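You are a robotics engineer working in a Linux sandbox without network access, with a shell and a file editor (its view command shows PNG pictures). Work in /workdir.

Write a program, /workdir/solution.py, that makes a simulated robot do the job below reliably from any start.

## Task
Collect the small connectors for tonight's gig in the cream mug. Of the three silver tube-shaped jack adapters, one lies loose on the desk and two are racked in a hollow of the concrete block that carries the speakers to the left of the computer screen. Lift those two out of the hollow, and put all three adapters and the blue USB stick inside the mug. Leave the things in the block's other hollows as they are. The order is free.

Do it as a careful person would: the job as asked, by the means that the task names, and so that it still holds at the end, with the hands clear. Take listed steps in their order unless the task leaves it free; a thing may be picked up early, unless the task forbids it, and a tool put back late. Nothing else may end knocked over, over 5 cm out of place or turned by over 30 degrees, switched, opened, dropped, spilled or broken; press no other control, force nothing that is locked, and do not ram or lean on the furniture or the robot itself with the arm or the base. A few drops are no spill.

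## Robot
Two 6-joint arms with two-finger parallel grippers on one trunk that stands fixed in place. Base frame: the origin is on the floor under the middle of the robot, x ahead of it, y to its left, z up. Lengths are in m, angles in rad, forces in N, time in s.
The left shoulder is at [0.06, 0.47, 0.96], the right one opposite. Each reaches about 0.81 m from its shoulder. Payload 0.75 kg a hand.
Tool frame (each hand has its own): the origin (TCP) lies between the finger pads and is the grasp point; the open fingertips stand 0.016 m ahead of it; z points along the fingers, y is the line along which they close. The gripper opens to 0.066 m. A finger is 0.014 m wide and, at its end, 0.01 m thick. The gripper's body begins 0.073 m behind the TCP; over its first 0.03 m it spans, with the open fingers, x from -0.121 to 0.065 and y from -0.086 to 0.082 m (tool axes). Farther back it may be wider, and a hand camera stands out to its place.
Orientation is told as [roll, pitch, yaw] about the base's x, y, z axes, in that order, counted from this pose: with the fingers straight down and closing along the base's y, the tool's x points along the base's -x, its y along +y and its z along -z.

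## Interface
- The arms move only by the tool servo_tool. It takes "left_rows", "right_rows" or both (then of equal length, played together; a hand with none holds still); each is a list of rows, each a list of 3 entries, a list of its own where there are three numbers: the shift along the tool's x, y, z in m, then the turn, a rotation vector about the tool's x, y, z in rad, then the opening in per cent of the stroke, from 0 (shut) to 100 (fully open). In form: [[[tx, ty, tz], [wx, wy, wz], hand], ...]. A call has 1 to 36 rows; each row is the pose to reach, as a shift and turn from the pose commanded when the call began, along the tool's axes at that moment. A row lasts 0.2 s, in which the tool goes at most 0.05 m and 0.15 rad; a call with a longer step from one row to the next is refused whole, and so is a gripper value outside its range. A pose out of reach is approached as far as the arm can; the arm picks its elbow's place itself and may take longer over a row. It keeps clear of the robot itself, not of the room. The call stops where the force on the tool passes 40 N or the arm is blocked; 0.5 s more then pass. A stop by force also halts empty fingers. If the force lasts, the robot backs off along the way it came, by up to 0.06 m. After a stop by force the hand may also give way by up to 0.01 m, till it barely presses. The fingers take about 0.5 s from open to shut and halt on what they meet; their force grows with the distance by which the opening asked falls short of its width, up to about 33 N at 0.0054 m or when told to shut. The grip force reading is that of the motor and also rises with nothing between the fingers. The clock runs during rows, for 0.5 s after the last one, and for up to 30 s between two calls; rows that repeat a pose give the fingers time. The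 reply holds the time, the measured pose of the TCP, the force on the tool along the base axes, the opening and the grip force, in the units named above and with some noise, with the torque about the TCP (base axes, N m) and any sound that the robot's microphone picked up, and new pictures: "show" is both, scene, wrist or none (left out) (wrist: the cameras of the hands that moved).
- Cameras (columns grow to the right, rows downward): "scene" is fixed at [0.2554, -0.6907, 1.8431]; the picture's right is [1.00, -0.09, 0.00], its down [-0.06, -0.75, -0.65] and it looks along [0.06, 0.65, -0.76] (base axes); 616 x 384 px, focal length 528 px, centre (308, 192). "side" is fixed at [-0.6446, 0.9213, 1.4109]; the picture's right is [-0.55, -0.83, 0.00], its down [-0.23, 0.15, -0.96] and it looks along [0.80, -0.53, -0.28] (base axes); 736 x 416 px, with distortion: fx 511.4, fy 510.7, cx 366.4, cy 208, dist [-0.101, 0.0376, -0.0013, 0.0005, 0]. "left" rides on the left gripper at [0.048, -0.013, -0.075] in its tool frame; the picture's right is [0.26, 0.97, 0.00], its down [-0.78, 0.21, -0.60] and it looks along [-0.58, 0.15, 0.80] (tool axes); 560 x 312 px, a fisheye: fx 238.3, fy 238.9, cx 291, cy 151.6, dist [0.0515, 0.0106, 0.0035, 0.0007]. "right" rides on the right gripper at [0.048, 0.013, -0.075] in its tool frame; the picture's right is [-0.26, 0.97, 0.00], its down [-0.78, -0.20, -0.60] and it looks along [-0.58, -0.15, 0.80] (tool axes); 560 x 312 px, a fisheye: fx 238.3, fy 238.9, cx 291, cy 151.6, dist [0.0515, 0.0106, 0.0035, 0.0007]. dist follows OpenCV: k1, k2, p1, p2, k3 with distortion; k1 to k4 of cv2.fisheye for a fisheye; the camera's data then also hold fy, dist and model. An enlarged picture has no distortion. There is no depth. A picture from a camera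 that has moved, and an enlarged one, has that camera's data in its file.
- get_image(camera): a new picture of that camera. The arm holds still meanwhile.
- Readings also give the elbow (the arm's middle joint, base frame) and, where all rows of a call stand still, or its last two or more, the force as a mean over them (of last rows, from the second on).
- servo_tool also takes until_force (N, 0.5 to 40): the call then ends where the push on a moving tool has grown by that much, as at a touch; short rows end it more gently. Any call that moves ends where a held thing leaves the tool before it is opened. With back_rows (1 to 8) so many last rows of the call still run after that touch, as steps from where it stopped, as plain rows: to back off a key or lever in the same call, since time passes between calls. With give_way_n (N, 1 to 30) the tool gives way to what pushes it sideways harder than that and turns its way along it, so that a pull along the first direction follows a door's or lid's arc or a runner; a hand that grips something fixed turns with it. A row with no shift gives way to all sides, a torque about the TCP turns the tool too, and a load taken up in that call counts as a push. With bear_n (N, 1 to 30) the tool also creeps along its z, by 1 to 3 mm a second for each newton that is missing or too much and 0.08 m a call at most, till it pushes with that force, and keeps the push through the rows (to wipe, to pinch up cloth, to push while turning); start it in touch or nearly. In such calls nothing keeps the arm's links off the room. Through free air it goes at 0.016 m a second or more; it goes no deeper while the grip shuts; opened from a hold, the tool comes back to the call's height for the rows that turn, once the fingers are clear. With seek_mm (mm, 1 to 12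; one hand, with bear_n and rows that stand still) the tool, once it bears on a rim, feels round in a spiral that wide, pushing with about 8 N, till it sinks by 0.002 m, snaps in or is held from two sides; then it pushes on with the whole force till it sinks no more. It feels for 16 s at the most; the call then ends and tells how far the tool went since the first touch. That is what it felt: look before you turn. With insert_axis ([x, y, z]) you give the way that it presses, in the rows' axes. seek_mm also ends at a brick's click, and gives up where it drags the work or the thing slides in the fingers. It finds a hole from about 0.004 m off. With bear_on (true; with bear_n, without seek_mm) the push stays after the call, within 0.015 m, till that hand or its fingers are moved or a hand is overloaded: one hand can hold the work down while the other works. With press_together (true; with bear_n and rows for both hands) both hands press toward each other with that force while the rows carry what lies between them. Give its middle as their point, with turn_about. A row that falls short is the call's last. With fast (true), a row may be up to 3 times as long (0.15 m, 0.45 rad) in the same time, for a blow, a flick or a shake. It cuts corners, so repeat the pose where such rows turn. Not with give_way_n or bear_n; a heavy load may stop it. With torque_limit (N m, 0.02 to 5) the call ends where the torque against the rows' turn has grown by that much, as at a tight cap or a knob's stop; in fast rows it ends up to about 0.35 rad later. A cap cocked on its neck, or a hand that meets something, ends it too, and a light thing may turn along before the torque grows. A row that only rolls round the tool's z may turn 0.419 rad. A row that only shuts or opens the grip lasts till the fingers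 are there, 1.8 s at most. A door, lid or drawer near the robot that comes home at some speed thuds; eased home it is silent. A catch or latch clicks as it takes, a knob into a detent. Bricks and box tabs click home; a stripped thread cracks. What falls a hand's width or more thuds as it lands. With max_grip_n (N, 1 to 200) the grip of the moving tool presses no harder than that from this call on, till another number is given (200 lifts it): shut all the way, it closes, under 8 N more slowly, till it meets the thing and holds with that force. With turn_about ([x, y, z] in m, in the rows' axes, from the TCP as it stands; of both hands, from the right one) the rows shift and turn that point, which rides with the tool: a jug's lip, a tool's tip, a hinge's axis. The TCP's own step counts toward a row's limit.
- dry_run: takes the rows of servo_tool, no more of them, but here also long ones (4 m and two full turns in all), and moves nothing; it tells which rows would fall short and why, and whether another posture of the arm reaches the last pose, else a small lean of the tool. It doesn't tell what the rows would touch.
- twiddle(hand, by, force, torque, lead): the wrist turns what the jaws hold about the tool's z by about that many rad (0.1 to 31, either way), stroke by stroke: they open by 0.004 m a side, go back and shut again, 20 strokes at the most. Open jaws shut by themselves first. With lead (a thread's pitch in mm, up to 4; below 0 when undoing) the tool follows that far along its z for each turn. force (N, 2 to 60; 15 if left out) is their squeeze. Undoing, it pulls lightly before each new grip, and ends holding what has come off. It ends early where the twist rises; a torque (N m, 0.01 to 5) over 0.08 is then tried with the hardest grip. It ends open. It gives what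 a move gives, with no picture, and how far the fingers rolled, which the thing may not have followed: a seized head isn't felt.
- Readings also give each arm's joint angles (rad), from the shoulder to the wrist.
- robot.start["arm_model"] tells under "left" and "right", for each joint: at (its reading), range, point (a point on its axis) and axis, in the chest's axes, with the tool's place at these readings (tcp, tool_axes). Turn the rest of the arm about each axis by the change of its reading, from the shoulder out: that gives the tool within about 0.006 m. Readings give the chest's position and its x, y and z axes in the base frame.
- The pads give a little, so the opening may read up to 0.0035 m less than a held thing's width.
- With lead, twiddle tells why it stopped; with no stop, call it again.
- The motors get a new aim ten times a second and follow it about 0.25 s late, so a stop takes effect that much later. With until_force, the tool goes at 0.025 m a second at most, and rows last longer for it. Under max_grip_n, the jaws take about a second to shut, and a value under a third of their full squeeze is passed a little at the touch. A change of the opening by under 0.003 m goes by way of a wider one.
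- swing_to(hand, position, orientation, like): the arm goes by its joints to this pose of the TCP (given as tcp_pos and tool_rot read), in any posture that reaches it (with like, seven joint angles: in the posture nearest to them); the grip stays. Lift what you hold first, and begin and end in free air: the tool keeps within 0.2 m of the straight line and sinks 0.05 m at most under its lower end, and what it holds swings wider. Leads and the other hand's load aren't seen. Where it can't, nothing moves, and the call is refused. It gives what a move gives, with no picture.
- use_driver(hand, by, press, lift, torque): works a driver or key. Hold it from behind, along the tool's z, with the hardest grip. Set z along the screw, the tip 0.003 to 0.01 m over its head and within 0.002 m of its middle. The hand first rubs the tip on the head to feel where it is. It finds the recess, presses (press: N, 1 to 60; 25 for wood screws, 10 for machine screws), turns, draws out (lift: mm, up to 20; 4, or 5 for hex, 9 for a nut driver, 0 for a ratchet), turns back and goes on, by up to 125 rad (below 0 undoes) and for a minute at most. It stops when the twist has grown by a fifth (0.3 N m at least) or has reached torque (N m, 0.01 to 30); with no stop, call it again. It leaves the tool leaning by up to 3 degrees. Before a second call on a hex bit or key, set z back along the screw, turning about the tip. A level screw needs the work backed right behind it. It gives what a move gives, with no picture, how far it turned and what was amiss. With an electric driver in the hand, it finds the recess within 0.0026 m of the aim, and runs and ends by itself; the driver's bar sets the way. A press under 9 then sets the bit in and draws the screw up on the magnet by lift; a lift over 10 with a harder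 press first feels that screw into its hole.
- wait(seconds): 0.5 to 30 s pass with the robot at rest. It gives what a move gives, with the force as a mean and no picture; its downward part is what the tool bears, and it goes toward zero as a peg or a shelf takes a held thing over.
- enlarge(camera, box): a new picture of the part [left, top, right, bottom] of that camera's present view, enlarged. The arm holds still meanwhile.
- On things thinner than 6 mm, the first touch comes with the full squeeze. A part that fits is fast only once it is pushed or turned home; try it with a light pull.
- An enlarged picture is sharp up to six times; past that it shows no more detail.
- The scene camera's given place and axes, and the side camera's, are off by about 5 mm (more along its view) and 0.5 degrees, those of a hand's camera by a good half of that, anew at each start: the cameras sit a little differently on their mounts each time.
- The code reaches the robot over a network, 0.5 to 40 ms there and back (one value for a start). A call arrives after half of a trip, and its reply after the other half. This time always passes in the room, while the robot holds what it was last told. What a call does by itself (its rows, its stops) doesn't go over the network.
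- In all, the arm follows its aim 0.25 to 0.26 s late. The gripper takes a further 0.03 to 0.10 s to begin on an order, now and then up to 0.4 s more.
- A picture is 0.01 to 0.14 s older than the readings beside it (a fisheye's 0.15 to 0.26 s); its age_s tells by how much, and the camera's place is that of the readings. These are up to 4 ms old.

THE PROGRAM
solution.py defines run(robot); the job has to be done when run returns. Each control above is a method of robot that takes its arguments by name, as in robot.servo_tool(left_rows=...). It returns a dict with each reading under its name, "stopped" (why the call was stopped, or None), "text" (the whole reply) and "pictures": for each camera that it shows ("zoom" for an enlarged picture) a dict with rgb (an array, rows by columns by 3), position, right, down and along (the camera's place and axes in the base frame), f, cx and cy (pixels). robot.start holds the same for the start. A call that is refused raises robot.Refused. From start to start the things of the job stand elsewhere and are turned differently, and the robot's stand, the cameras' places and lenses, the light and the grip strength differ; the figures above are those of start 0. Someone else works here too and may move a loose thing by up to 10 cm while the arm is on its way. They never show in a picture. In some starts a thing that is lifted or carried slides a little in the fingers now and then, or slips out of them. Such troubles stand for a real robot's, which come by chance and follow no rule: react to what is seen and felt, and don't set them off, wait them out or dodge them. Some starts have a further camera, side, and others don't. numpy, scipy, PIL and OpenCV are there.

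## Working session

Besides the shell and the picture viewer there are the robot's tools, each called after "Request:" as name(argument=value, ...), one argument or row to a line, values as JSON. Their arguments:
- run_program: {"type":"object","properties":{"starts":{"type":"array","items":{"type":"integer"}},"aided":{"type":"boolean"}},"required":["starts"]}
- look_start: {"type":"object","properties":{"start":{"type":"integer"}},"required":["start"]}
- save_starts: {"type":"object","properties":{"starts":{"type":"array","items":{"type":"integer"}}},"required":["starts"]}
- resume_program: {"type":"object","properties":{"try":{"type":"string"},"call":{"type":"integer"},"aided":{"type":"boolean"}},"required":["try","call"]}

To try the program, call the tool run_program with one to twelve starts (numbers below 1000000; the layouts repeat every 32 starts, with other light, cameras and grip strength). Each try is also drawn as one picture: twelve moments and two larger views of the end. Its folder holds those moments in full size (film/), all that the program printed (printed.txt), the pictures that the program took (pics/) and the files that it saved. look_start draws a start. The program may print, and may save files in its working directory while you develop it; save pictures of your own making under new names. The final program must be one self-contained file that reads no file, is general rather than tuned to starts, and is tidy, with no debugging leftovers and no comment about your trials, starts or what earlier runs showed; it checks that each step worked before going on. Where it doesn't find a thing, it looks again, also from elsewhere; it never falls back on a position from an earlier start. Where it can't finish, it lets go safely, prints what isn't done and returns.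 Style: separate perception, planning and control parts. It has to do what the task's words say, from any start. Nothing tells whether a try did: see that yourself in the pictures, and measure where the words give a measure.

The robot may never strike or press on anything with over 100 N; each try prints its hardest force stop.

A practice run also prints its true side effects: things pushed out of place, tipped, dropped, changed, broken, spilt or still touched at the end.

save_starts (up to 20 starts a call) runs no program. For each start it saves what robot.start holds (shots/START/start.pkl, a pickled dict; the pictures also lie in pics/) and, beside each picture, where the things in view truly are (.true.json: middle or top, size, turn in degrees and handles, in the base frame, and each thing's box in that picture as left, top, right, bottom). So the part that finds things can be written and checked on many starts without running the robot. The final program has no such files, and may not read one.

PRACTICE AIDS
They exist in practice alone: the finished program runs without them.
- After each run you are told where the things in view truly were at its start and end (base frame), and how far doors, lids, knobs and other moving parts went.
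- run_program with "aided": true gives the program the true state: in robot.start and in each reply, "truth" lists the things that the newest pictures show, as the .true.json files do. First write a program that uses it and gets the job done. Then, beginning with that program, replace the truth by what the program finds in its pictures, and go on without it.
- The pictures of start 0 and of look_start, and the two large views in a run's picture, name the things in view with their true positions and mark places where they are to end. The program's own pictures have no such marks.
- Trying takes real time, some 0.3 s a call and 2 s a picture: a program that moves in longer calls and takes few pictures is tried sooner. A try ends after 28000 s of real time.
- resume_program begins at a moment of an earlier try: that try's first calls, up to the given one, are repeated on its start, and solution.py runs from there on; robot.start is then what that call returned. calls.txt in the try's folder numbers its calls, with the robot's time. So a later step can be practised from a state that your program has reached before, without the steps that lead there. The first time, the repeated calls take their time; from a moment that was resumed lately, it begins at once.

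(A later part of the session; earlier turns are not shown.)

```bash
cd /workdir; cat src/40_planning.py
```

```text
# =============================================================================
# Planning
# =============================================================================

class Setback(Exception):
    """A step did not work, but may when it is tried again."""


class Room:
    """The workplace as last seen: the block with the furniture round it, the desk and the mug."""

    def __init__(self, block):
        self.block, self.mug = block, None

    @property
    def frame(self):
        return level_pose(self.block[:3, 3], heading_of(self.block[:3, 0]) - BLOCK_SKEW)

    @property
    def desk(self):
        """The desk's level, as the block and the mug tell it."""
        return np.mean([self.block[2, 3] + DESK_LEVEL] + ([] if self.mug is None else [self.mug[2, 3]]))

    def spot(self, ahead, left):
        return np.r_[place(self.frame, (ahead, left, 0))[:2], self.desk]

    def from_furniture(self, points, pieces=FURNITURE):
        local = place(inverse(self.frame), points)
        return np.min([box_distance(local @ turn(skew * Z), *corners) for skew, *corners in pieces], axis=0)

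    def from_mug(self, points):
        if self.mug is None:
            return np.ones(points.shape[:-1])
        local = place(inverse(self.mug), points)
        body = corner_distance(np.linalg.norm(local[..., :2], axis=-1) - MUG_RADIUS, local[..., 2] - MUG_HEIGHT)
        return np.minimum(body, box_distance(local, *HANDLE_BOX))

    def near_clearance(self, points):
        """The gap to the mug, or to the furniture, whose place is known less well."""
        return min(self.from_mug(points).min(), self.from_furniture(points).min() - 0.012)

    def travel_clearance(self, points):
        """The gap to the furniture and to a mug that may stand anywhere on the desk."""
        return min(points[:, 2].min() - self.desk - MUG_HEIGHT, self.from_furniture(points).min())

    def in_sight(self, camera, points):
        lines = np.linspace(points, camera, 30)
        return min(self.from_mug(lines).min(), self.from_furniture(lines).min()) > 0

    def on_desk(self, points):
        local = place(inverse(self.frame), points)
        return (local[:, 0] > DESK_CORNER[0]).all() and (local[:, 1] < DESK_CORNER[1]).all()


# --- reach and routes --------------------------------------------------------

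EASY_LOW = np.array([-2.8, -1.6, 0.72, -2.9, 0.2, -2.9])      # joint angles that leave room for corrections
EASY_HIGH = np.array([2.8, 1.15, 2.9, 2.9, 2.05, 2.9])
LINK = 0.04 * np.vstack([np.eye(3), -np.eye(3)])
DETOURS = ((0, 0), (0.1, 0), (0.2, 0), (0.2, 0.2), (0.35, 0.1), (0.35, 0.35), (0.5, 0.3))   # shoulder up, elbow in


def within_reach(tool):
    joints = joint_angles(tool)
    return joints is not None and (joints > EASY_LOW).all() and (joints < EASY_HIGH).all()


def strain(*tools):
    """A cost for a stretched arm, whose friction reads as a force on the hand."""
    return (max(1.0 - min(joint_angles(tool)[2] for tool in tools), 0) / 0.2) ** 2


def arm_cloud(joints, hand):
    """Points of the forearm and of a hand, given in its tool frame."""
    elbow, wrist, tool = arm_points(joints)
    return np.vstack([place(tool, hand), (np.linspace(wrist, elbow, 6)[:, None] + LINK).reshape(-1, 3)])


def cloud_at(tool, hand):
    return arm_cloud(joint_angles(tool), hand)


def backed(tool, distance):
    return tool @ pose(-distance * Z)


def lowest(tool, points):
    return place(tool, points)[:, 2].min()


def backed_up_to(tool, hand, level):
    """The pose drawn back along the fingers until all of the hand is above a level."""
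    return backed(tool, max(level - lowest(tool, hand), 0) / -tool[2, 2])


def joint_line(start, end):
    """Joint angles from start to end, close enough for one row each."""
    count = int(np.abs(end - start) @ [0.5, 0.4, 0.35, 0.2, 0.2, 0.15] / 0.05) + 3
    return np.linspace(start, end, count + 1)


def plan_route(room, start, goal, hand):
    """Joint angles from start to goal, with as small a detour as keeps the arm clear."""
    line = joint_line(start, goal)
    arch = np.sin(np.linspace(0, np.pi, len(line)))
    routes = []
    for up, inward in DETOURS:
        route = line + np.outer(arch, [0, -up, inward, 0, 0, 0])
        gaps = np.array([room.travel_clearance(arm_cloud(joints, hand)) for joints in route])
        spare = (gaps - np.linspace(*np.minimum(gaps[[0, -1]], 0.035), len(line))).min()
        if spare > -0.004:
            return route
        routes.append((spare, route))
    spare, route = max(routes, key=lambda pair: pair[0])
    if spare < -0.02:
        raise Setback("there is no free route")
    return route


def plan_view(room, spot, side=0.0):
    """A hand pose from which the camera looks steeply down on a spot; side turns it round the spot."""
    hand, towards = hand_points(STROKE), heading_of(spot - SHOULDER["left"]) + side
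    options = lattice(span(-75, 75, 15) * DEG, span(30, 100, 10) * DEG, (0.24, 0.3))
    for swing, dip, distance in sorted(options, key=lambda o: 0.5 * abs(o[0]) + abs(o[1] - 90 * DEG) + o[2]):
        axes = pointing(towards + swing, dip)
        tool = pose(spot - distance * axes @ FREE_SIGHT, axes) @ pose(-CAMERA)
        if (within_reach(tool) and room.travel_clearance(cloud_at(tool, hand)) > 0.03
                and room.from_furniture(np.linspace(place(tool, CAMERA), spot, 20)[:-3]).min() > 0):
            return tool
    return None


# --- on the desk -------------------------------------------------------------

TRAVEL_HEIGHT = MUG_HEIGHT + 0.03


@dataclasses.dataclass
class Grasp:
    """The hand's pose in the frame of a connector or of the block, its opening and the room it has."""
    tool: np.ndarray
    opening: float
    gap: float


def stand_off(tool, hand):
    """Where the approach to a grasp on the desk begins."""
    return backed_up_to(tool, hand, lowest(tool, hand) + TRAVEL_HEIGHT)


def approach_gap(room, tool, hand, least=-np.inf):
    """The narrowest gap on the approach to a grasp; the check ends at the first one under least."""
    gap = np.inf
    for step in straight_line(tool, stand_off(tool, hand), 0.025, first=True):
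        gap = min(gap, room.near_clearance(cloud_at(step, hand)) if within_reach(step) else -1)
        if gap <= least:
            break
    return gap


@functools.cache
def grasp_options(shape):
    """Ways to take a lying connector: cost, hand's axes, place along it and opening, best first.

    A skewed grasp turns the connector as the fingers close; in a leaning one a finger stands
    higher; one by the ends is only good for moving it to a place with more room.
    """
    across = lattice(span(-45, 45, 15) * DEG, shape.grips, (0.018, 0.01))
    skew, grip, play = across.T
    holds = np.column_stack([1.5 * np.abs(skew) + 3 * skew ** 2 + 30 * np.abs(grip - grip[0]) + 40 * (play[0] - play),
                             skew, grip, np.round(shape.width / np.cos(skew) + 0.012 * np.abs(np.tan(skew)) + play, 3)])
    holds = np.vstack([holds, (3.5, np.pi / 2, shape.length / 2, STROKE)])
    hold, back, dip, lean = lattice(range(len(holds)), (0, np.pi), span(60, 130, 5) * DEG, span(-20, 20, 4) * DEG).T
    costs, skew, grip, opening = holds[hold.astype(int)].T
    axes = turn(np.outer(skew, Z)) @ turn(np.outer(lean, X)) @ turn(np.outer(back, Z)) @ turn(np.outer(np.pi / 2 + dip, Y))
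    width = np.where(opening < STROKE, shape.width, shape.length)
    costs = (costs + 0.7 * np.arccos(-(axes @ unit(TIP - CAMERA))[:, 2]) ** 2 + 0.3 * np.arccos(-axes[:, 2, 2])
             + ((width + 0.01) * lean / 0.004) ** 2)
    return [(costs[i], axes[i], grip[i], opening[i]) for i in np.argsort(costs)]


def plan_desk_grasp(room, connector):
    """A grasp that is approached along the fingers, as square and as well seen as the room allows."""
    desk = connector.pose[2, 3] - connector.shape.height / 2
    best, best_cost = None, np.inf
    for cost, axes, grip, opening in grasp_options(connector.shape):
        if cost >= best_cost:
            break
        hand = hand_points(opening)
        tool = connector.pose @ pose(grip * X, axes) @ pose(-TIP)
        tool = backed(tool, (desk - lowest(tool, fingers(opening))) / -tool[2, 2])
        ends = tool, stand_off(tool, hand)
        if lowest(tool, HAND_BODY) < desk + 0.008 or not all(map(within_reach, ends)):
            continue
        cost += strain(*ends)
        if cost < best_cost:
            least = max(0.016 - 0.007 * np.sqrt(best_cost - cost), 0)
            gap = approach_gap(room, tool, hand, least)
            if gap > least:
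                best = Grasp(inverse(connector.pose) @ tool, opening, gap)
                best_cost = cost + (max(0.016 - gap, 0) / 0.007) ** 2
    if best is None:
        raise Setback(f"the hand has no room at the {connector.shape.name}")
    return best


def is_square(shape, opening):
    """Whether fingers that are this far apart hold such a connector across its body."""
    return opening < shape.width + 0.005


def as_held(connector, hand, opening):
    """A lying connector in the tool frame, once the fingers have centred and perhaps squared it."""
    if not is_square(connector.shape, opening):
        held = connector.seen_from(hand)
        return Connector(held.shape, shifted(held.pose, -held.middle()[1] * Y))
    along = unit(np.cross(hand[:3, 1], Z))
    along *= np.sign(along @ connector.pose[:3, 0])
    grip = place(hand, TIP)
    start = grip - along * ((grip - connector.at(0)) @ connector.pose[:3, 0])
    lying = level_pose(np.r_[start[:2], connector.pose[2, 3]], heading_of(along))
    return Connector(connector.shape, lying).seen_from(hand)


def plan_put_down(room, tool, hand):
    """Where to bring a held connector down on a free part of the desk, at about its present slant."""
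    spots = [room.spot(-0.19, left) for left in (-0.03, -0.13, -0.25)]
    spot = max(spots, key=lambda spot: min(room.from_mug(spot), 0.09))
    dip = np.clip(np.arccos(-tool[2, 0]), 65 * DEG, 110 * DEG)
    sides = [heading_of(spot - SHOULDER["left"]) + swing * DEG for swing in (0, 45, -45, 90, -90)]
    options = [backed_up_to(hand_at(spot, dip, side), hand, room.desk) for side in sides]
    return max(options, key=lambda option: min(approach_gap(room, option, hand), 0.02))


# --- in the mug --------------------------------------------------------------

RELEASE_PLAY = 0.005
MUG_ROOM = MUG_BORE - 0.0065    # the radius within which hand and connector may go down
MUG_KEEP_FREE = 0.035           # the height that the connectors in the mug may take up


def plan_release(room, hand, held, start):
    """The hand's pose, as a shift from the mug's foot, that takes the held connector deepest in."""
    centres = lattice(*[span(-0.03, 0.03, 0.002)] * 2)
    towards, options = heading_of(room.mug[:3, 3] - SHOULDER["left"]), []
    for dip in span(40, 130, 10) * DEG:
        axes = pointing(0, dip)
        points, load = hand @ axes.T, held.points() @ axes.T
        outside = np.linalg.norm(points[:, :2] - centres[:, None], axis=-1) > MUG_ROOM
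        rims = np.minimum(np.where(outside, points[:, 2], 1).min(1) - 0.008, load[:, 2].min() + MUG_HEIGHT - MUG_KEEP_FREE)
        best = np.argmax(rims - 0.05 * np.linalg.norm(centres - load[:, :2].mean(0), axis=1))
        depth = rims[best] - load[:, 2].mean()
        if depth > 0.004:
            entry = pose(-np.r_[centres[best], rims[best] - MUG_HEIGHT], axes)
            options += [(depth, level_pose((0, 0, 0), towards + swing) @ entry) for swing in span(-180, 165, 15) * DEG]
    best, best_cost = None, np.inf
    for depth, entry in options:
        way = release_way(room.mug, entry, hand)
        if all(map(within_reach, way)):
            gap = min(room.from_furniture(cloud_at(step, hand)).min() for step in way)
            cost = (-40 * depth + 0.2 * np.abs(joint_angles(way[0]) - start).sum()
                    + 100 * max(0.03 - gap, 0) + strain(*way))
            if gap > 0.012 and cost < best_cost:
                best, best_cost = entry, cost
    if best is None:
        raise Setback("the hand cannot get into the mug")
    return best


def release_way(mug, entry, hand):
    """The poses on the way into the mug: in view of it, just over its rim, and inside."""
    inside, rim = shifted(entry, mug[:3, 3]), mug[2, 3] + MUG_HEIGHT
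    over = shifted(inside, (rim + 0.012 - lowest(inside, hand)) * Z)
    return backed_up_to(over, hand, rim + 0.05), over, inside


# --- in the hollow (poses in the block's frame) ------------------------------

def block_clearance(points):
    """The room that points in the block's frame have at the adapters' hollow.

    A gap in front of the block counts threefold, since nothing has to slide along there.
    """
    inside, before = -box_distance(points, *HOLLOW_ROOM), -3 * points[..., 0]
    both = np.hypot(np.maximum(inside, 0), np.maximum(before, 0))
    return np.where(both > 0, both, np.maximum(inside, before))


def hand_at(spot, dip, yaw=0.0, point=HEEL):
    """The pose that brings a point of the hand, its heel unless told otherwise, to a spot."""
    return pose(spot, pointing(yaw, dip)) @ pose(-point)


AMPLE_GAP = 0.003


def raised(tool, hand):
    """The pose, lifted off the hollow's floor as far as its roof allows."""
    points = place(tool, hand)
    top = points[points[:, 0] > 0, 2].max(initial=0)
    return shifted(tool, np.clip(HOLLOW_ROOM[1][2] - AMPLE_GAP - top, 0, 0.008) * Z)


def best_slant(room, spots, costs, point, opening, dips, best_dip, least_gap, play=lambda yaw: 1):
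    """Choose a spot for a point of the hand, and a dip and yaw that leave the fingers room.

    play(yaw) is their gap to what lies between them. Gives the cost and the grasp, or None.
    """
    hand, best = np.vstack([fingers(opening), HAND_BODY[::3]]) - point, (np.inf, None)
    for dip, yaw in lattice(dips, span(-20, 20, 2) * DEG):
        tool = room.block @ hand_at(spots[0], dip, yaw, point)
        if within_reach(tool):
            points = hand @ pointing(yaw, dip).T
            near = points[points[:, 0] + spots[:, 0].max() > -AMPLE_GAP]
            gaps = np.minimum(block_clearance(spots[:, None] + near).min(1, initial=1), play(yaw))
            totals = costs + 600 * np.maximum(AMPLE_GAP - gaps, 0) + 1.5 * abs(yaw) + abs(dip - best_dip) + strain(tool) / 2
            choice = np.where(gaps > least_gap, totals, np.inf).argmin()
            if gaps[choice] > least_gap and totals[choice] < best[0]:
                best = totals[choice], Grasp(hand_at(spots[choice], dip, yaw, point), opening, gaps[choice])
    return best


def plan_barrel_grasp(room, face, least_bite=0.006, least_gap=0.002):
    """The pose from which the fingers sink round the barrel with this face, or None if they cannot get there."""
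    bite, aside = lattice(span(0.012, least_bite, -0.003), span(-0.004, 0.004, 0.001)).T
    spots = np.column_stack([face[0] + bite, face[1] + aside, np.full_like(bite, HOLLOW_FLOOR + AMPLE_GAP)])
    costs = 6000 * (bite.max() - bite) ** 2 + 40 * np.abs(aside)
    options = []
    for opening in (0.024, 0.02, 0.017):
        def play(yaw):
            return (opening - ADAPTER.width) / 2 - np.maximum(np.abs(aside), np.abs(aside - bite * np.tan(yaw)))

        options.append(best_slant(room, spots, costs, HEEL, opening, span(0, 24, 3) * DEG, 18 * DEG, least_gap, play))
    return min(options, key=lambda pair: pair[0])[1]


WAY_OUT = np.array([(0.005, -0.016), (-0.125, -0.069)])     # the heel's way past the recorder, over the bare desk
HOOK_OVERHANG = 0.0105      # how far a barrel may stand over the edge, to be taken from below or past a wall
HOOK_BITE = 0.009
HOOK_OVER, HOOK_DOWN = 0.0125, 0.001    # the height of the hook's tip above the other adapter's axis


def is_hook(held):
    return held.pose[0, 0] > 0.1


def plan_hook_grasp(room, face):
    """The grasp from below that makes the adapter at the edge point downwards from the fingers."""
    opening = 0.022
    for dip in span(-19, -11, 2) * DEG:
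        tool = hand_at((min(face[0] + HOOK_BITE, -0.001), face[1], HOLLOW_FLOOR), dip)
        if within_reach(room.block @ tool):
            cloud = cloud_at(room.block @ tool, hand_points(opening))
            gap = min(room.from_mug(cloud).min(), room.from_furniture(cloud, FURNITURE[1:]).min())
            if gap > 0.004:
                return Grasp(tool, opening, gap)
    raise Setback("the hand has no room below the hollow")


def plan_hook_stroke(room, held, opening, face, inwards):
    """The poses over a barrel, down behind its shoulder, and drawn to the front; None if it is too deep.

    A barrel that is near the front already lies too close to a wall for the fingers: it is drawn over the edge.
    """
    tip, behind = held.at(ADAPTER.length - 0.002), np.arange(0.004 + 0.1 * face[0], -0.006, -0.001)
    aside = np.clip(face[1], -0.03, 0.03) - np.sign(face[1]) * inwards
    spots = [face[0] + ADAPTER.body_length, aside, AXIS_HEIGHT] + np.outer(behind, X)
    costs, dips = 3 * ((behind[0] - behind) / 0.008) ** 2, span(-10, 6, 1) * DEG
    (_, over), (_, down) = (best_slant(room, spots + height * Z, costs, tip, opening, dips, 0, gap)
                            for height, gap in ((HOOK_OVER, 0.003), (HOOK_DOWN, 0.001)))
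    if over is None or down is None:
        return None
    goal = -HOOK_OVERHANG if face[0] < 0.03 else 0.008
    return over.tool, down.tool, shifted(down.tool, (goal - face[0], 0, -0.001))
```

```bash
cd /workdir; cat src/50_control.py; cat mk.sh; cat dev/trace.py; cat dev/t.sh
```

```text
# =============================================================================
# Control
# =============================================================================

ROW_TIME = 0.2
EMPTY = 0.003       # shut fingers that read less than this hold nothing


class Arm:
    """One arm, steered by its joints so that their sag and friction can be made up for.

    A driven joint stops short of its command by its sag and by its friction band.
    Both come from a model of the load, with a part that is learnt while moving.
    """

    SETTLED = np.array([0.0012, 0.0015, 0.002, 0.004, 0.003, 0.006])
    MOST_LEARNT = np.array([0.02, 0.008])

    def __init__(self, robot, side):
        self.robot, self.side = robot, side
        self.learnt = np.zeros((6, 2))
        self.doubt = np.tile(np.diag([0.005, 0.002]) ** 2, (6, 1, 1))
        self.held = None
        self.read(robot.start)
        self.grip = 100.0 * min(self.opening / STROKE, 1.0)
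        self.synchronise()

    def read(self, reply):
        angles = reply[self.side + "_tool_rot"]
        self.tool = pose(reply[self.side + "_tcp_pos"], Rotation.from_euler("xyz", angles).as_matrix() @ FINGERS_DOWN)
        self.joint_readings = reply[self.side + "_joint angles"]
        self.joints = joint_angles(self.tool, self.side)
        if self.joints is None:
            self.joints = np.delete(self.joint_readings, 2)
        self.opening = reply[self.side + "_opening"]

    def hand(self):
        """Points of the hand and of what it holds, in the tool frame."""
        return np.vstack([hand_points(self.opening)] + ([self.held.points()] if self.held else []))

    def synchronise(self):
        """Command the pose that the hand has, so that the command is known exactly."""
        self.driven = np.zeros(6)
        self.command = self.command_for(self.joints, 0)
        angles = Rotation.from_matrix(self.command[:3, :3] @ FINGERS_DOWN).as_euler("xyz")
        with contextlib.suppress(self.robot.Refused):
            self.read(self.robot.swing_to(hand=self.side, position=self.command[:3, 3].tolist(),
                                          orientation=angles.tolist(), like=list(self.joint_readings)))

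    def command_for(self, joints, driven):
        """The pose to command so that joints driven one way (or 0: at rest) come to these angles."""
        _, wrist, tool = arm_points(joints, self.side)
        lever = np.hypot(*((wrist + tool[:3, 3]) / 2 - SHOULDER[self.side])[:2])
        sag = self.learnt[:, 0] + [0, 0.008 - 0.068 * lever, -0.006, 0, 0, 0]
        band = self.learnt[:, 1] + [0.002, 0.003 + 0.033 * lever, 0.006, 0.003, 0.003, 0.002]
        return tool_pose(joints + sag + driven * band, self.side)

    def learn(self, short, distance):
        """Update each driven joint's sag and band from how far it fell short (a Kalman step)."""
        self.doubt[:, 0, 0] += (0.0005 + 0.015 * min(distance, 0.5)) ** 2
        for joint in np.flatnonzero(self.driven):
            effect = np.array([1, self.driven[joint]])
            gain = self.doubt[joint] @ effect / (effect @ self.doubt[joint] @ effect + 0.002 ** 2)
            self.learnt[joint] = np.clip(self.learnt[joint] + gain * short[joint], -self.MOST_LEARNT, self.MOST_LEARNT)
            self.doubt[joint] += np.diag([0, 0.0003 ** 2]) - np.outer(gain, effect @ self.doubt[joint])

    def send(self, commands):
        """Play tool poses as rows."""
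        for first in range(0, len(commands), 36):
            part = commands[first:first + 36]
            steps = [inverse(self.command) @ command for command in part]
            rows = [[step[:3, 3].tolist(), turn_vector(step[:3, :3]).tolist(), self.grip] for step in steps]
            reply = self.robot.servo_tool(**{self.side + "_rows": rows})
            self.command = part[-1]
            self.read(reply)
            halted = reply["stopped"] or "out of reach" in reply["text"]
            if halted:
                self.synchronise()
            if self.held and self.opening < EMPTY:
                lost, self.held = self.held, None
                raise Setback(f"the {lost.shape.name} has slipped out of the fingers")
            if halted:
                raise Setback(reply["stopped"] or "a pose is out of reach")

    def follow(self, path, free=True):
        """Drive through joint angles.

        A free move, one without a touch, is learnt from and ends with the joints eased
        into the middle of their friction bands, where they do not creep.
        """
        start = reached = self.joints
        commands = [self.command]
        for joints in path:
            change = joints - reached
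            self.driven = np.where(np.abs(change) > self.SETTLED, np.sign(change), self.driven)
            if len(commands) == 1:
                commands.append(self.command_for(start, self.driven))
            reached = np.where(change * self.driven > 0, joints, reached)
            commands.append(self.command_for(reached, self.driven))
        commands += [commands[-1]] * 2
        if free:
            commands.append(self.command_for(reached, 0))
        self.send(in_rows(commands))
        if free:
            self.learn(reached - self.joints, np.abs(reached - start).max())
            self.driven = np.zeros(6)

    def settle(self, target, within):
        """Correct what is left of a move, unless something is in the way."""
        goal, learnt, misses = self.solve(target), self.learnt.copy(), []
        for _ in range(4):
            miss = inverse(self.tool) @ target
            misses.append(max(np.linalg.norm(place(miss, TIP) - TIP), np.linalg.norm(turn_vector(miss[:3, :3])) / 20))
            if misses[-1] < within:
                return
            if len(misses) > 2 and misses[-1] > 0.7 * misses[-3]:
                self.learnt = learnt
                return
            self.follow([goal])

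    def solve(self, target):
        joints = joint_angles(target, self.side)
        if joints is None or (joints < JOINT_LOW).any() or (joints > JOINT_HIGH).any():
            raise Setback("a pose is out of reach")
        return joints

    def travel(self, target, room=None):
        """Go to a pose by the joints, round the room's obstacles if they are known."""
        goal = self.solve(target)
        self.follow((plan_route(room, self.joints, goal, self.hand()) if room else joint_line(self.joints, goal))[1:])
        self.settle(target, 0.005)

    def move(self, target, speed=0.05, within=0.0008):
        """Go to a pose in a straight line."""
        self.follow(self.line_to(target, speed))
        self.settle(target, within)

    def press(self, target, speed=0.015):
        """Go towards a pose in a straight line, as far as the soft joints push."""
        self.follow(self.line_to(target, speed), free=False)

    def line_to(self, target, speed):
        path = np.array([self.solve(step) for step in straight_line(self.tool, target, speed * ROW_TIME)])
        if np.abs(np.diff(path, axis=0, prepend=[self.joints])).max() > 0.8:
            raise Setback("the wrist would have to flip")
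        return path

    def touch_down(self, farthest):
        """Go on along the fingers in small steps until the hand is held up; gives the level of the touch."""
        start, hand = self.tool, self.hand()
        level = lowest(start, hand)
        for depth in np.arange(0.003, farthest, 0.003):
            goal, before = backed(start, depth / start[2, 2]), level
            self.press(goal)
            level = lowest(self.tool, hand)
            if level - lowest(goal, hand) > 0.0035 and before - level < 0.0012:
                return level
        raise Setback("the fingers did not meet the desk")

    def set_opening(self, opening):
        self.grip = float(np.clip(100 * opening / STROKE, 0, 100))
        self.send([self.command] * 3)

    def feels_something(self):
        """Shut the fingers and tell whether something is between them."""
        self.set_opening(0)
        return self.opening > EMPTY

    def release(self, opening):
        self.held = None
        self.set_opening(opening)


def in_rows(poses):
    """The poses after the first, with more between them where a step is too long for one row."""
    return [step for start, end in zip(poses, poses[1:]) for step in straight_line(start, end, 0.045, 0.14)]


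class Eyes:
    """The camera on the working hand."""

    def __init__(self, robot, arm):
        self.robot, self.arm = robot, arm
        self.mount = np.eye(4)
        self.wide = None

    def view_of(self, picture):
        return View(picture, self.arm.tool, self.arm.opening, self.mount, self.arm.held)

    def look(self):
        self.wide = self.view_of(self.robot.get_image(camera="left")["pictures"]["left"])
        return self.wide

    def look_closely(self, points):
        """An enlarged picture round these points."""
        size = self.wide.size
        pixels = self.wide.pixels(place(self.wide.hand @ inverse(self.arm.tool), points))
        half = np.clip(np.ptp(pixels, axis=0).max() / 2, size[0] / 12, size.min() / 2)
        middle = np.clip((pixels.min(0) + pixels.max(0)) / 2, half, size - half)
        box = [int(edge) for edge in np.r_[middle - half, middle + half]]
        return self.view_of(self.robot.enlarge(camera="left", box=box)["pictures"]["zoom"])
#!/bin/sh
# mk.sh [dev files...]: build solution.py
cd /workdir; cat src/*.py "$@" > solution.py; python3 -c "import solution" && rm -rf __pycache__


import pickle,time as _time
np.set_printoptions(precision=3,suppress=True,linewidth=170)
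def six(T): return np.r_[T[:3,3]*1e3,turn_vector(T[:3,:3])/DEG].round(1)
LOG=[]; CAP=480
def say(*a): LOG.append(('%d '%len(SPY.log))+' '.join(map(str,a)))
class Spy:
    def __init__(s,robot):
        s.r=robot; s.start=robot.start; s.Refused=robot.Refused; s.pics=[]; s.log=[]; s.rd=robot.start; s.now=robot.start.get('truth',[])
    def __getattr__(s,name):
        f=getattr(s.r,name)
        def g(**k):
            if len(s.log)>CAP: raise SystemExit('cap')
            r=f(**k); rest={a:b for a,b in r.items() if a not in('pictures','text')}
            if 'truth' in rest: s.now=rest['truth']=[t for t in rest['truth'] if t['name'] in('jack adapter','usb stick','mug')]
            s.log.append((name,rest))
            if "left_tcp_pos" in rest: s.rd=rest
            if r.get('stopped'): say('STOP',r['stopped'],r['text'][:0])
            if 'sound' in r['text'] or 'hear' in r['text']: say('SOUND',[l for l in r['text'].split('\n') if 'sound' in l or 'hear' in l])
            for c,p in (r.get('pictures') or {}).items():
                s.pics.append(dict(p,rgb=cv2.imencode('.png',np.asarray(p['rgb']))[1],call=len(s.log),truth=s.now,hand=JOB.arm.tool,opening=JOB.arm.opening,mount=JOB.eyes.mount,
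                   held=JOB.arm.held and (JOB.arm.held.shape.blue,JOB.arm.held.pose),block=JOB.room and JOB.room.block,mug=JOB.room and JOB.room.mug,tag=STACK[-1] if STACK else ''))
            return r
        return g
STACK=[]
def _wrap(name,show):
    f=globals()[name]
    def g(*a,**k):
        t=_time.process_time(); r=f(*a,**k); say(' ',name,'p%d'%(len(SPY.pics)-1),show(r,*a),'%.1fs'%(_time.process_time()-t)); return r
    globals()[name]=g
def mm(p): return (np.asarray(p)*1e3).round(1)
def hd(T):
    z=T[:3,2]; y=T[:3,1]; h=heading_of(np.cross(y,Z)); f=np.array([np.cos(h),np.sin(h),0])
    return 'h%.0f d%.0f l%.0f'%(h/DEG,np.arctan2(-z[2],z@f)/DEG,np.arcsin(y[2])/DEG)
def truth(): return ' '.join('%s%s y%d t%d'%(t['name'][0],mm(t['centre']).round().astype(int),t['yaw'],t['tilt']) for t in SPY.now if t['name'] in('jack adapter','usb stick','mug'))
_wrap('find_mount',lambda r,*a:(six(r[0]),round(r[1],2)))
_wrap('find_block',lambda r,*a:(six(r[0]) if r[0] is not None else None,round(r[1],2)))
_wrap('find_mug',lambda r,*a:(mm(r[0][:3,3]) if r[0] is not None else None,round(float(r[1]),2)))
_wrap('with_handle',lambda r,*a:'%.0f'%(heading_of(r[:3,0])/DEG))
_wrap('find_barrel_faces',lambda r,*a:' '.join('%.2f%s'%(m,mm(p)) for m,p in r)+' '+truth())
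_wrap('find_again',lambda r,*a:'%.2f%s h%.0f'%(r[0],mm(r[1].middle()),heading_of(r[1].pose[:3,0])/DEG) if r[1] else None)
_fc=find_connectors
_wrap('find_connectors',lambda r,*a:' '.join('%.2f%s h%.0f'%(m,mm(c.middle()),heading_of(c.pose[:3,0])/DEG) for m,c in r if m>.15))
_wrap('plan_desk_grasp',lambda r,*a:'%s tip %s op %.0f gap %.0f'%(hd(r.tool),mm(place(r.tool,TIP)),r.opening*1e3,r.gap*1e3))
_wrap('plan_barrel_grasp',lambda r,*a:r and '%s heel %s op %.0f gap %.1f'%(hd(r.tool),mm(place(r.tool,HEEL)),r.opening*1e3,r.gap*1e3))
_wrap('plan_hook_stroke',lambda r,room,held,*a:r and [(hd(T),mm(place(T,held.at(.046)))) for T in r])
_wrap('plan_release',lambda r,room,hand,held,*a:'%s mid %s'%(hd(r),mm(place(r,held.middle()))))
_fc2=find_connectors
def find_connectors(*a,**k): return (_fc if len(a)>5 else _fc2)(*a,**k)
def _method(cls,name,show=None):
    f=getattr(cls,name)
    def g(self,*a,**k):
        if not show: say(name,*[x.name for x in a if isinstance(x,Shape)]); STACK.append(name)
        try: r=f(self,*a,**k)
        except Exception as e:
            if not hasattr(e,'said'): e.said=1; say('EXC in',name,repr(e))
            raise
        finally:
            if not show: STACK.pop()
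        if show: say(' ',name,'p%d'%(len(SPY.pics)-1),show(self,r,*a))
        return r
    setattr(cls,name,g)
for _n in('calibrate','locate_block','fetch_racked','fetch_loose','deliver','take_barrel','lay_at_edge','pull_forward','search','look_into_hollow','put_down'): _method(Job,_n)
_method(Job,'steer',lambda s,r,T,*a:'heel %s miss %s F %s'%(mm(place(s.in_block_frame(),HEEL)),mm(place(s.in_block_frame(),HEEL)-place(T,HEEL)),np.round(SPY.rd['left_force'])))
_method(Job,'grip',lambda s,r,*a:'op %.1f held %s %s'%(s.arm.opening*1e3,six(s.arm.held.pose),truth()))
_method(Job,'sight_mug',lambda s,r,*a:'mug %s held mid %s %s'%(mm(s.room.mug[:3,3]),mm(place(s.arm.tool,s.arm.held.middle())-s.room.mug[:3,3]),truth()))
_method(Arm,'touch_down',lambda s,r,*a:'%.1f F %s'%(r*1e3,np.round(SPY.rd['left_force'])))
def run(robot):
    global SPY,JOB
    SPY=Spy(robot); JOB=Job(SPY)
    try: JOB.run()
    finally:
        open('trace.txt','w').write('\n'.join(LOG)+'\n'); pickle.dump(dict(pics=SPY.pics,log=SPY.log),open('data.pkl','wb'))
        print('calls',len(SPY.log),'pics',len(SPY.pics),'cpu',round(_time.process_time()))
#!/bin/sh
# t.sh RUN_START from to: trace lines, shortened
sed -e 's/STOP stopped in \(row [0-9]*\).*limit at \([0-9]*\) N.*/STOP \1 \2N/' -e "s/Setback('stopped in.*/stop/" -e 's/array(//g; s/np.float64//g; s/  */ /g; s/\[ /[/g' $(ls -d /workdir/runs/$1 /workdir/runs/$1* 2>/dev/null | head -1)/trace.txt | awk -v a=${2:-0} -v b=${3:-99999} '$1>=a && $1<=b' | cut -c1-${4:-150}
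```

```bash
cd /workdir; cat src/10_geometry.py
```

```text
"""Collect three jack adapters and a USB stick in the mug.

The left arm does the work. Its readings are a few degrees off, so every close
move is steered by the hand camera, against the outline of a known shape.
The parts are: geometry, perception, planning, control and the job itself.
Lengths are in m, angles in rad; a pose is a 4 x 4 matrix.
"""
import contextlib
import dataclasses
import functools
import itertools

import cv2
import numpy as np
from scipy.spatial.transform import Rotation

# =============================================================================
# Geometry: poses, the arm, and the shapes of the hand and of the things
# =============================================================================

X, Y, Z = np.eye(3)
DEG = np.pi / 180
FINGERS_DOWN = np.diag([-1.0, 1.0, -1.0])


def unit(vector):
    return vector / np.linalg.norm(vector, axis=-1, keepdims=True)


def turn(vector):
    return Rotation.from_rotvec(vector).as_matrix()


def turn_vector(rotation):
    return Rotation.from_matrix(rotation).as_rotvec()


def pose(position=(0, 0, 0), rotation=np.eye(3)):
    matrix = np.eye(4)
    matrix[:3, :3], matrix[:3, 3] = rotation, position
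    return matrix


def nudge(change):
    """The pose for six numbers: a shift and a rotation vector."""
    return pose(change[:3], turn(change[3:6]))


def level_pose(position, heading):
    return pose(position, turn(heading * Z))


def inverse(matrix):
    return pose(-matrix[:3, 3] @ matrix[:3, :3], matrix[:3, :3].T)


def place(matrix, points):
    return np.asarray(points) @ matrix[:3, :3].T + matrix[:3, 3]


def shifted(matrix, shift):
    return pose(shift) @ matrix


def heading_of(vector):
    return np.arctan2(vector[1], vector[0])


def pointing(heading, dip, roll=0.0):
    """Tool axes with the fingers along a heading, dipped below the level.

    At roll 0 the fingers close sideways and the camera hangs below them.
    """
    return turn(heading * Z) @ turn((np.pi / 2 + dip) * Y) @ turn(roll * Z)


def straight_line(start, end, step, angle_step=None, first=False):
    """Poses from just after start, or with first from start itself, up to end."""
    shift, twist = end[:3, 3] - start[:3, 3], turn_vector(start[:3, :3].T @ end[:3, :3])
    count = int(max(np.linalg.norm(shift) / step, np.linalg.norm(twist) / (angle_step or 4 * step))) + 1
    return [pose(start[:3, 3] + share * shift, start[:3, :3] @ turn(share * twist))
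            for share in np.linspace(0, 1, count + 1)[0 if first else 1:]]


def lattice(*axes):
    return np.stack(np.meshgrid(*axes, indexing="ij"), -1).reshape(-1, len(axes))


def span(low, high, step):
    return np.linspace(low, high, int(round((high - low) / step)) + 1)


def box_points(low, high, step):
    """Points all over the faces of a box; step is one length, or one for each axis."""
    counts = (np.subtract(high, low) / step).astype(int) + 2
    points = lattice(*map(np.linspace, low, high, counts))
    return points[((points == low) | (points == high)).any(1)]


def corner_distance(*beyond):
    """The signed distance from a solid, given how far a point is beyond each of its faces."""
    beyond = np.array(np.broadcast_arrays(*beyond))
    return np.linalg.norm(np.maximum(beyond, 0), axis=0) + np.minimum(beyond.max(0), 0)


def box_distance(points, low, high):
    return corner_distance(*np.moveaxis(np.maximum(low - points, points - high), -1, 0))


def circle(radius, height=0.0, count=48):
    angle = np.arange(count) * 2 * np.pi / count
    return np.column_stack([radius * np.cos(angle), radius * np.sin(angle), height + 0 * angle])


# --- the arm -----------------------------------------------------------------

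SHOULDER = {"left": np.array([0.06, 0.47, 0.96]), "right": np.array([0.06, -0.47, 0.96])}
UPPER_ARM = np.array([0.0596, 0.0, 0.3])
FOREARM = 0.3
WRIST_TO_TCP = 0.1997
JOINT_LOW = np.array([-3.054, -1.815, 0.035, -3.054, -1.833, -3.054])
JOINT_HIGH = np.array([3.054, 1.222, 3.107, 3.054, 2.199, 3.054])


def arm_points(joints, side="left"):
    """The elbow, the wrist and the tool pose for six joint angles."""
    upper = turn(-joints[0] * Z) @ turn(joints[1] * Y)
    fore = upper @ turn(joints[2] * Y)
    tool = fore @ turn(-joints[3] * Z) @ turn(joints[4] * Y) @ turn(-joints[5] * Z)
    elbow = SHOULDER[side] + upper @ UPPER_ARM
    wrist = elbow + FOREARM * fore[:, 2]
    return elbow, wrist, pose(wrist + WRIST_TO_TCP * tool[:, 2], tool)


def tool_pose(joints, side="left"):
    return arm_points(joints, side)[2]


def joint_angles(tool, side="left"):
    """The joint angles of the elbow-up posture for a tool pose, or None."""
    wrist = tool[:3, 3] - WRIST_TO_TCP * tool[:3, 2] - SHOULDER[side]
    upper = np.linalg.norm(UPPER_ARM)
    cosine = (wrist @ wrist - upper ** 2 - FOREARM ** 2) / (2 * upper * FOREARM)
    if abs(cosine) > 1:
        return None
    bend, crank = np.arccos(cosine), np.arctan2(UPPER_ARM[0], UPPER_ARM[2])
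    lean = (np.arctan2(np.hypot(*wrist[:2]), wrist[2])
            - np.arctan2(FOREARM * np.sin(bend), upper + FOREARM * cosine))
    heading = heading_of(wrist)
    rest = (turn(heading * Z) @ turn((lean + bend) * Y)).T @ tool[:3, :3]
    return np.array([-heading, lean - crank, bend + crank, -np.arctan2(rest[1, 2], rest[0, 2]),
                     np.arccos(np.clip(rest[2, 2], -1, 1)), -np.arctan2(rest[2, 1], -rest[2, 0])])


# --- the hand (tool frame) ---------------------------------------------------

STROKE = 0.066
TIP = np.array([0.0, 0.0, 0.016])           # midway between the fingertips
HEEL = TIP + 0.007 * X                      # the tips' edge on the camera's side
CAMERA = np.array([0.048, -0.013, -0.075])
FREE_SIGHT = unit(np.array([-0.27, 0.06, 0.96]))    # the middle of what it sees past the fingers
HAND_BODY = np.vstack([
    box_points((-0.022, -0.082, -0.103), (0.022, 0.082, -0.073), 0.02),     # the fingers' rail
    box_points((-0.121, -0.025, -0.135), (-0.03, 0.025, -0.09), 0.02),      # the bracket
    box_points((0.02, -0.028, -0.095), (0.066, 0.002, -0.068), 0.02),       # the camera
    *[circle(0.038, -back, 10) for back in (0.12, 0.15, 0.18, 0.21)]])      # the wrist
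FINGER = np.vstack([        # the room that a finger needs, with y counted from its inner face
    box_points((-0.007, 0, -0.016), (0.007, 0.01, 0.016), (0.02, 0.03, 0.003)),
    box_points((-0.0083, 0, -0.021), (0.0083, 0.0163, -0.016), (0.02, 0.03, 0.003)),
    box_points((-0.0183, 0, -0.042), (0.0156, 0.0242, -0.021), (0.02, 0.03, 0.003)),
    box_points((-0.028, 0, -0.073), (0.027, 0.028, -0.042), (0.02, 0.03, 0.016))])


def fingers(opening):
    return np.vstack([(FINGER + opening / 2 * Y) * [1, side, 1] for side in (1, -1)])


def hand_points(opening):
    return np.vstack([fingers(opening), HAND_BODY])


def finger_edge(back, opening, finger, camera_side, outer):
    """Points on one of the four long edges that a finger shows, so far back from its tip."""
    back = np.asarray(back, float)
    x = 0.0093 + 0.195 * back if camera_side else -0.0007 - 0.365 * back
    y = 0.0003 + 0.442 * back if outer else -0.0002 + 0.098 * back
    return TIP + np.column_stack([x, finger * (opening / 2 + y), -back])


def finger_hull(opening, finger):
    """Points round all that a finger hides."""
    back = span(0, 0.054, 0.003)
    edges = [finger_edge(back, opening, finger, *kind) for kind in itertools.product((True, False), repeat=2)]
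    root = lattice((-0.0272, 0.0275), (0.007, 0.017, 0.027), (-0.045, -0.05, -0.055))
    foot = lattice((-0.0237, 0.0183), (0.008, 0.027), (-0.062, -0.071))
    return np.vstack(edges + [(np.vstack([root, foot]) + opening / 2 * Y) * [1, finger, 1]])


# --- the block (its frame: x into the hollows, y to the left, z up; the origin
#     is on the floor of the leftmost hollow, in the middle of its mouth) ------

HOLLOWS = ((0.0, 0.0407), (-0.1082, 0.0425), (-0.2173, 0.0412))     # middle, half width
HOLLOW_HEIGHT = 0.0498
HOLLOW_FILLET = 0.0167
HOLLOW_FLOOR = 0.0008
HOLLOW_ROOM = ((-1, -0.0415, HOLLOW_FLOOR), (1, 0.0415, 0.0486))    # what the leftmost one leaves the fingers
BLOCK_SIDES = (-0.305, 0.0916)
BLOCK_FOOT, BLOCK_TOP = -0.022, 0.070


def hollow_outline(middle, half_width, step=0.003):
    """The mouth of a hollow, as a closed run of points."""
    corners = []
    for quarter, (left, up) in enumerate(((1, 1), (-1, 1), (-1, -1), (1, -1))):
        angle = np.linspace(quarter, quarter + 1, 12) * np.pi / 2
        centre = np.array([left * (half_width - HOLLOW_FILLET), up * (HOLLOW_HEIGHT / 2 - HOLLOW_FILLET)])
        corners.append(centre + HOLLOW_FILLET * np.column_stack([np.cos(angle), np.sin(angle)]))
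    loop = np.vstack(corners + corners[:1])[:49] + [middle, HOLLOW_HEIGHT / 2]
    run = np.r_[0, np.cumsum(np.linalg.norm(np.diff(loop, axis=0), axis=1))]
    at = np.arange(0, run[-1], step)
    return np.column_stack([0 * at, np.interp(at, run, loop[:, 0]), np.interp(at, run, loop[:, 1])])


def in_hollow(points):
    """How far points in the block's frame are inside the nearest hollow's walls."""
    up = np.abs(points[..., 2] - HOLLOW_HEIGHT / 2) - HOLLOW_HEIGHT / 2 + HOLLOW_FILLET
    return np.max([HOLLOW_FILLET - corner_distance(np.abs(points[..., 1] - middle) - half_width + HOLLOW_FILLET, up)
                   for middle, half_width in HOLLOWS], axis=0)


# --- the workplace (its frame: the block's origin, turned square to the desk) -

BLOCK_SKEW = 28 * DEG
DESK_LEVEL = -0.194
DESK_CORNER = (-0.283, 0.098)       # its front left one
FURNITURE = (       # turn, low corner, high corner
    (BLOCK_SKEW, (0.0, BLOCK_SIDES[0], BLOCK_FOOT), (0.3, BLOCK_SIDES[1], 0.8)),    # block and speakers
    (0.0, (0.0, -1.5, -0.05), (0.5, 0.11, -0.015)),                                 # shelf
    (0.0, (0.0, 0.07, -0.2), (0.5, 0.11, -0.02)),                                   # its side
    (12 * DEG, (-0.085, -0.013, -0.2), (0.02, 0.09, -0.098)),                       # recorder
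    (0.0, (-0.085, -1.5, -0.2), (0.2, -0.355, -0.13)),                              # audio interface
    (0.0, (-0.205, -1.5, -0.2), (0.0, -0.52, -0.17)))                               # keyboard


# --- the mug (its frame: x towards the handle, the origin under its middle) ---

MUG_HEIGHT, MUG_RADIUS, MUG_BORE = 0.095, 0.039, 0.0355
HANDLE_BOX = ((0.0, -0.009, 0.018), (0.078, 0.009, 0.088))
HANDLE_LOOP = np.array([(0.05, 0, 0.08), (0.06, 0, 0.078), (0.068, 0, 0.07), (0.072, 0, 0.056), (0.068, 0, 0.042)])


# --- the connectors (frame: x along the thing, z up; the origin is in the
#     middle of the blunt end) -------------------------------------------------

@dataclasses.dataclass(frozen=True)
class Shape:
    """A thick body with a thin plug."""
    name: str
    length: float
    body_length: float
    width: float
    height: float
    plug_width: float
    grips: tuple        # where along it the fingers may take it, best first
    blue: bool

    def parts(self):
        """The body's and the plug's box."""
        body, plug = np.array([0, self.width, self.height]) / 2, np.array([0, self.plug_width, self.height / 2]) / 2
        return (-body, body + self.body_length * X), (self.body_length * X - plug, plug + self.length * X)

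    def points(self):
        return np.vstack([box_points(low, high, 0.02) for low, high in self.parts()])


ADAPTER = Shape("jack adapter", 0.048, 0.018, 0.0125, 0.0113, 0.0064, (0.01,), False)
STICK = Shape("USB stick", 0.052, 0.040, 0.018, 0.009, 0.012, (0.021, 0.012, 0.029), True)
AXIS_HEIGHT = HOLLOW_FLOOR + ADAPTER.height / 2      # of an adapter in the hollow
BARREL_RADIUS, SOCKET_RADIUS = 0.006, 0.0018


@dataclasses.dataclass
class Connector:
    shape: Shape
    pose: np.ndarray

    def points(self):
        return place(self.pose, self.shape.points())

    def at(self, along):
        return place(self.pose, along * X)

    def middle(self):
        return self.at(self.shape.length / 2)

    def seen_from(self, frame):
        return Connector(self.shape, inverse(frame) @ self.pose)


def ring(radius, first=0.0, last=2 * np.pi, count=32):
    """Points of a circle round the x axis, counted from the top."""
    angle = np.linspace(first, last, count, endpoint=False) + (last - first) / count / 2
    return radius * np.column_stack([0 * angle, np.sin(angle), np.cos(angle)])
```

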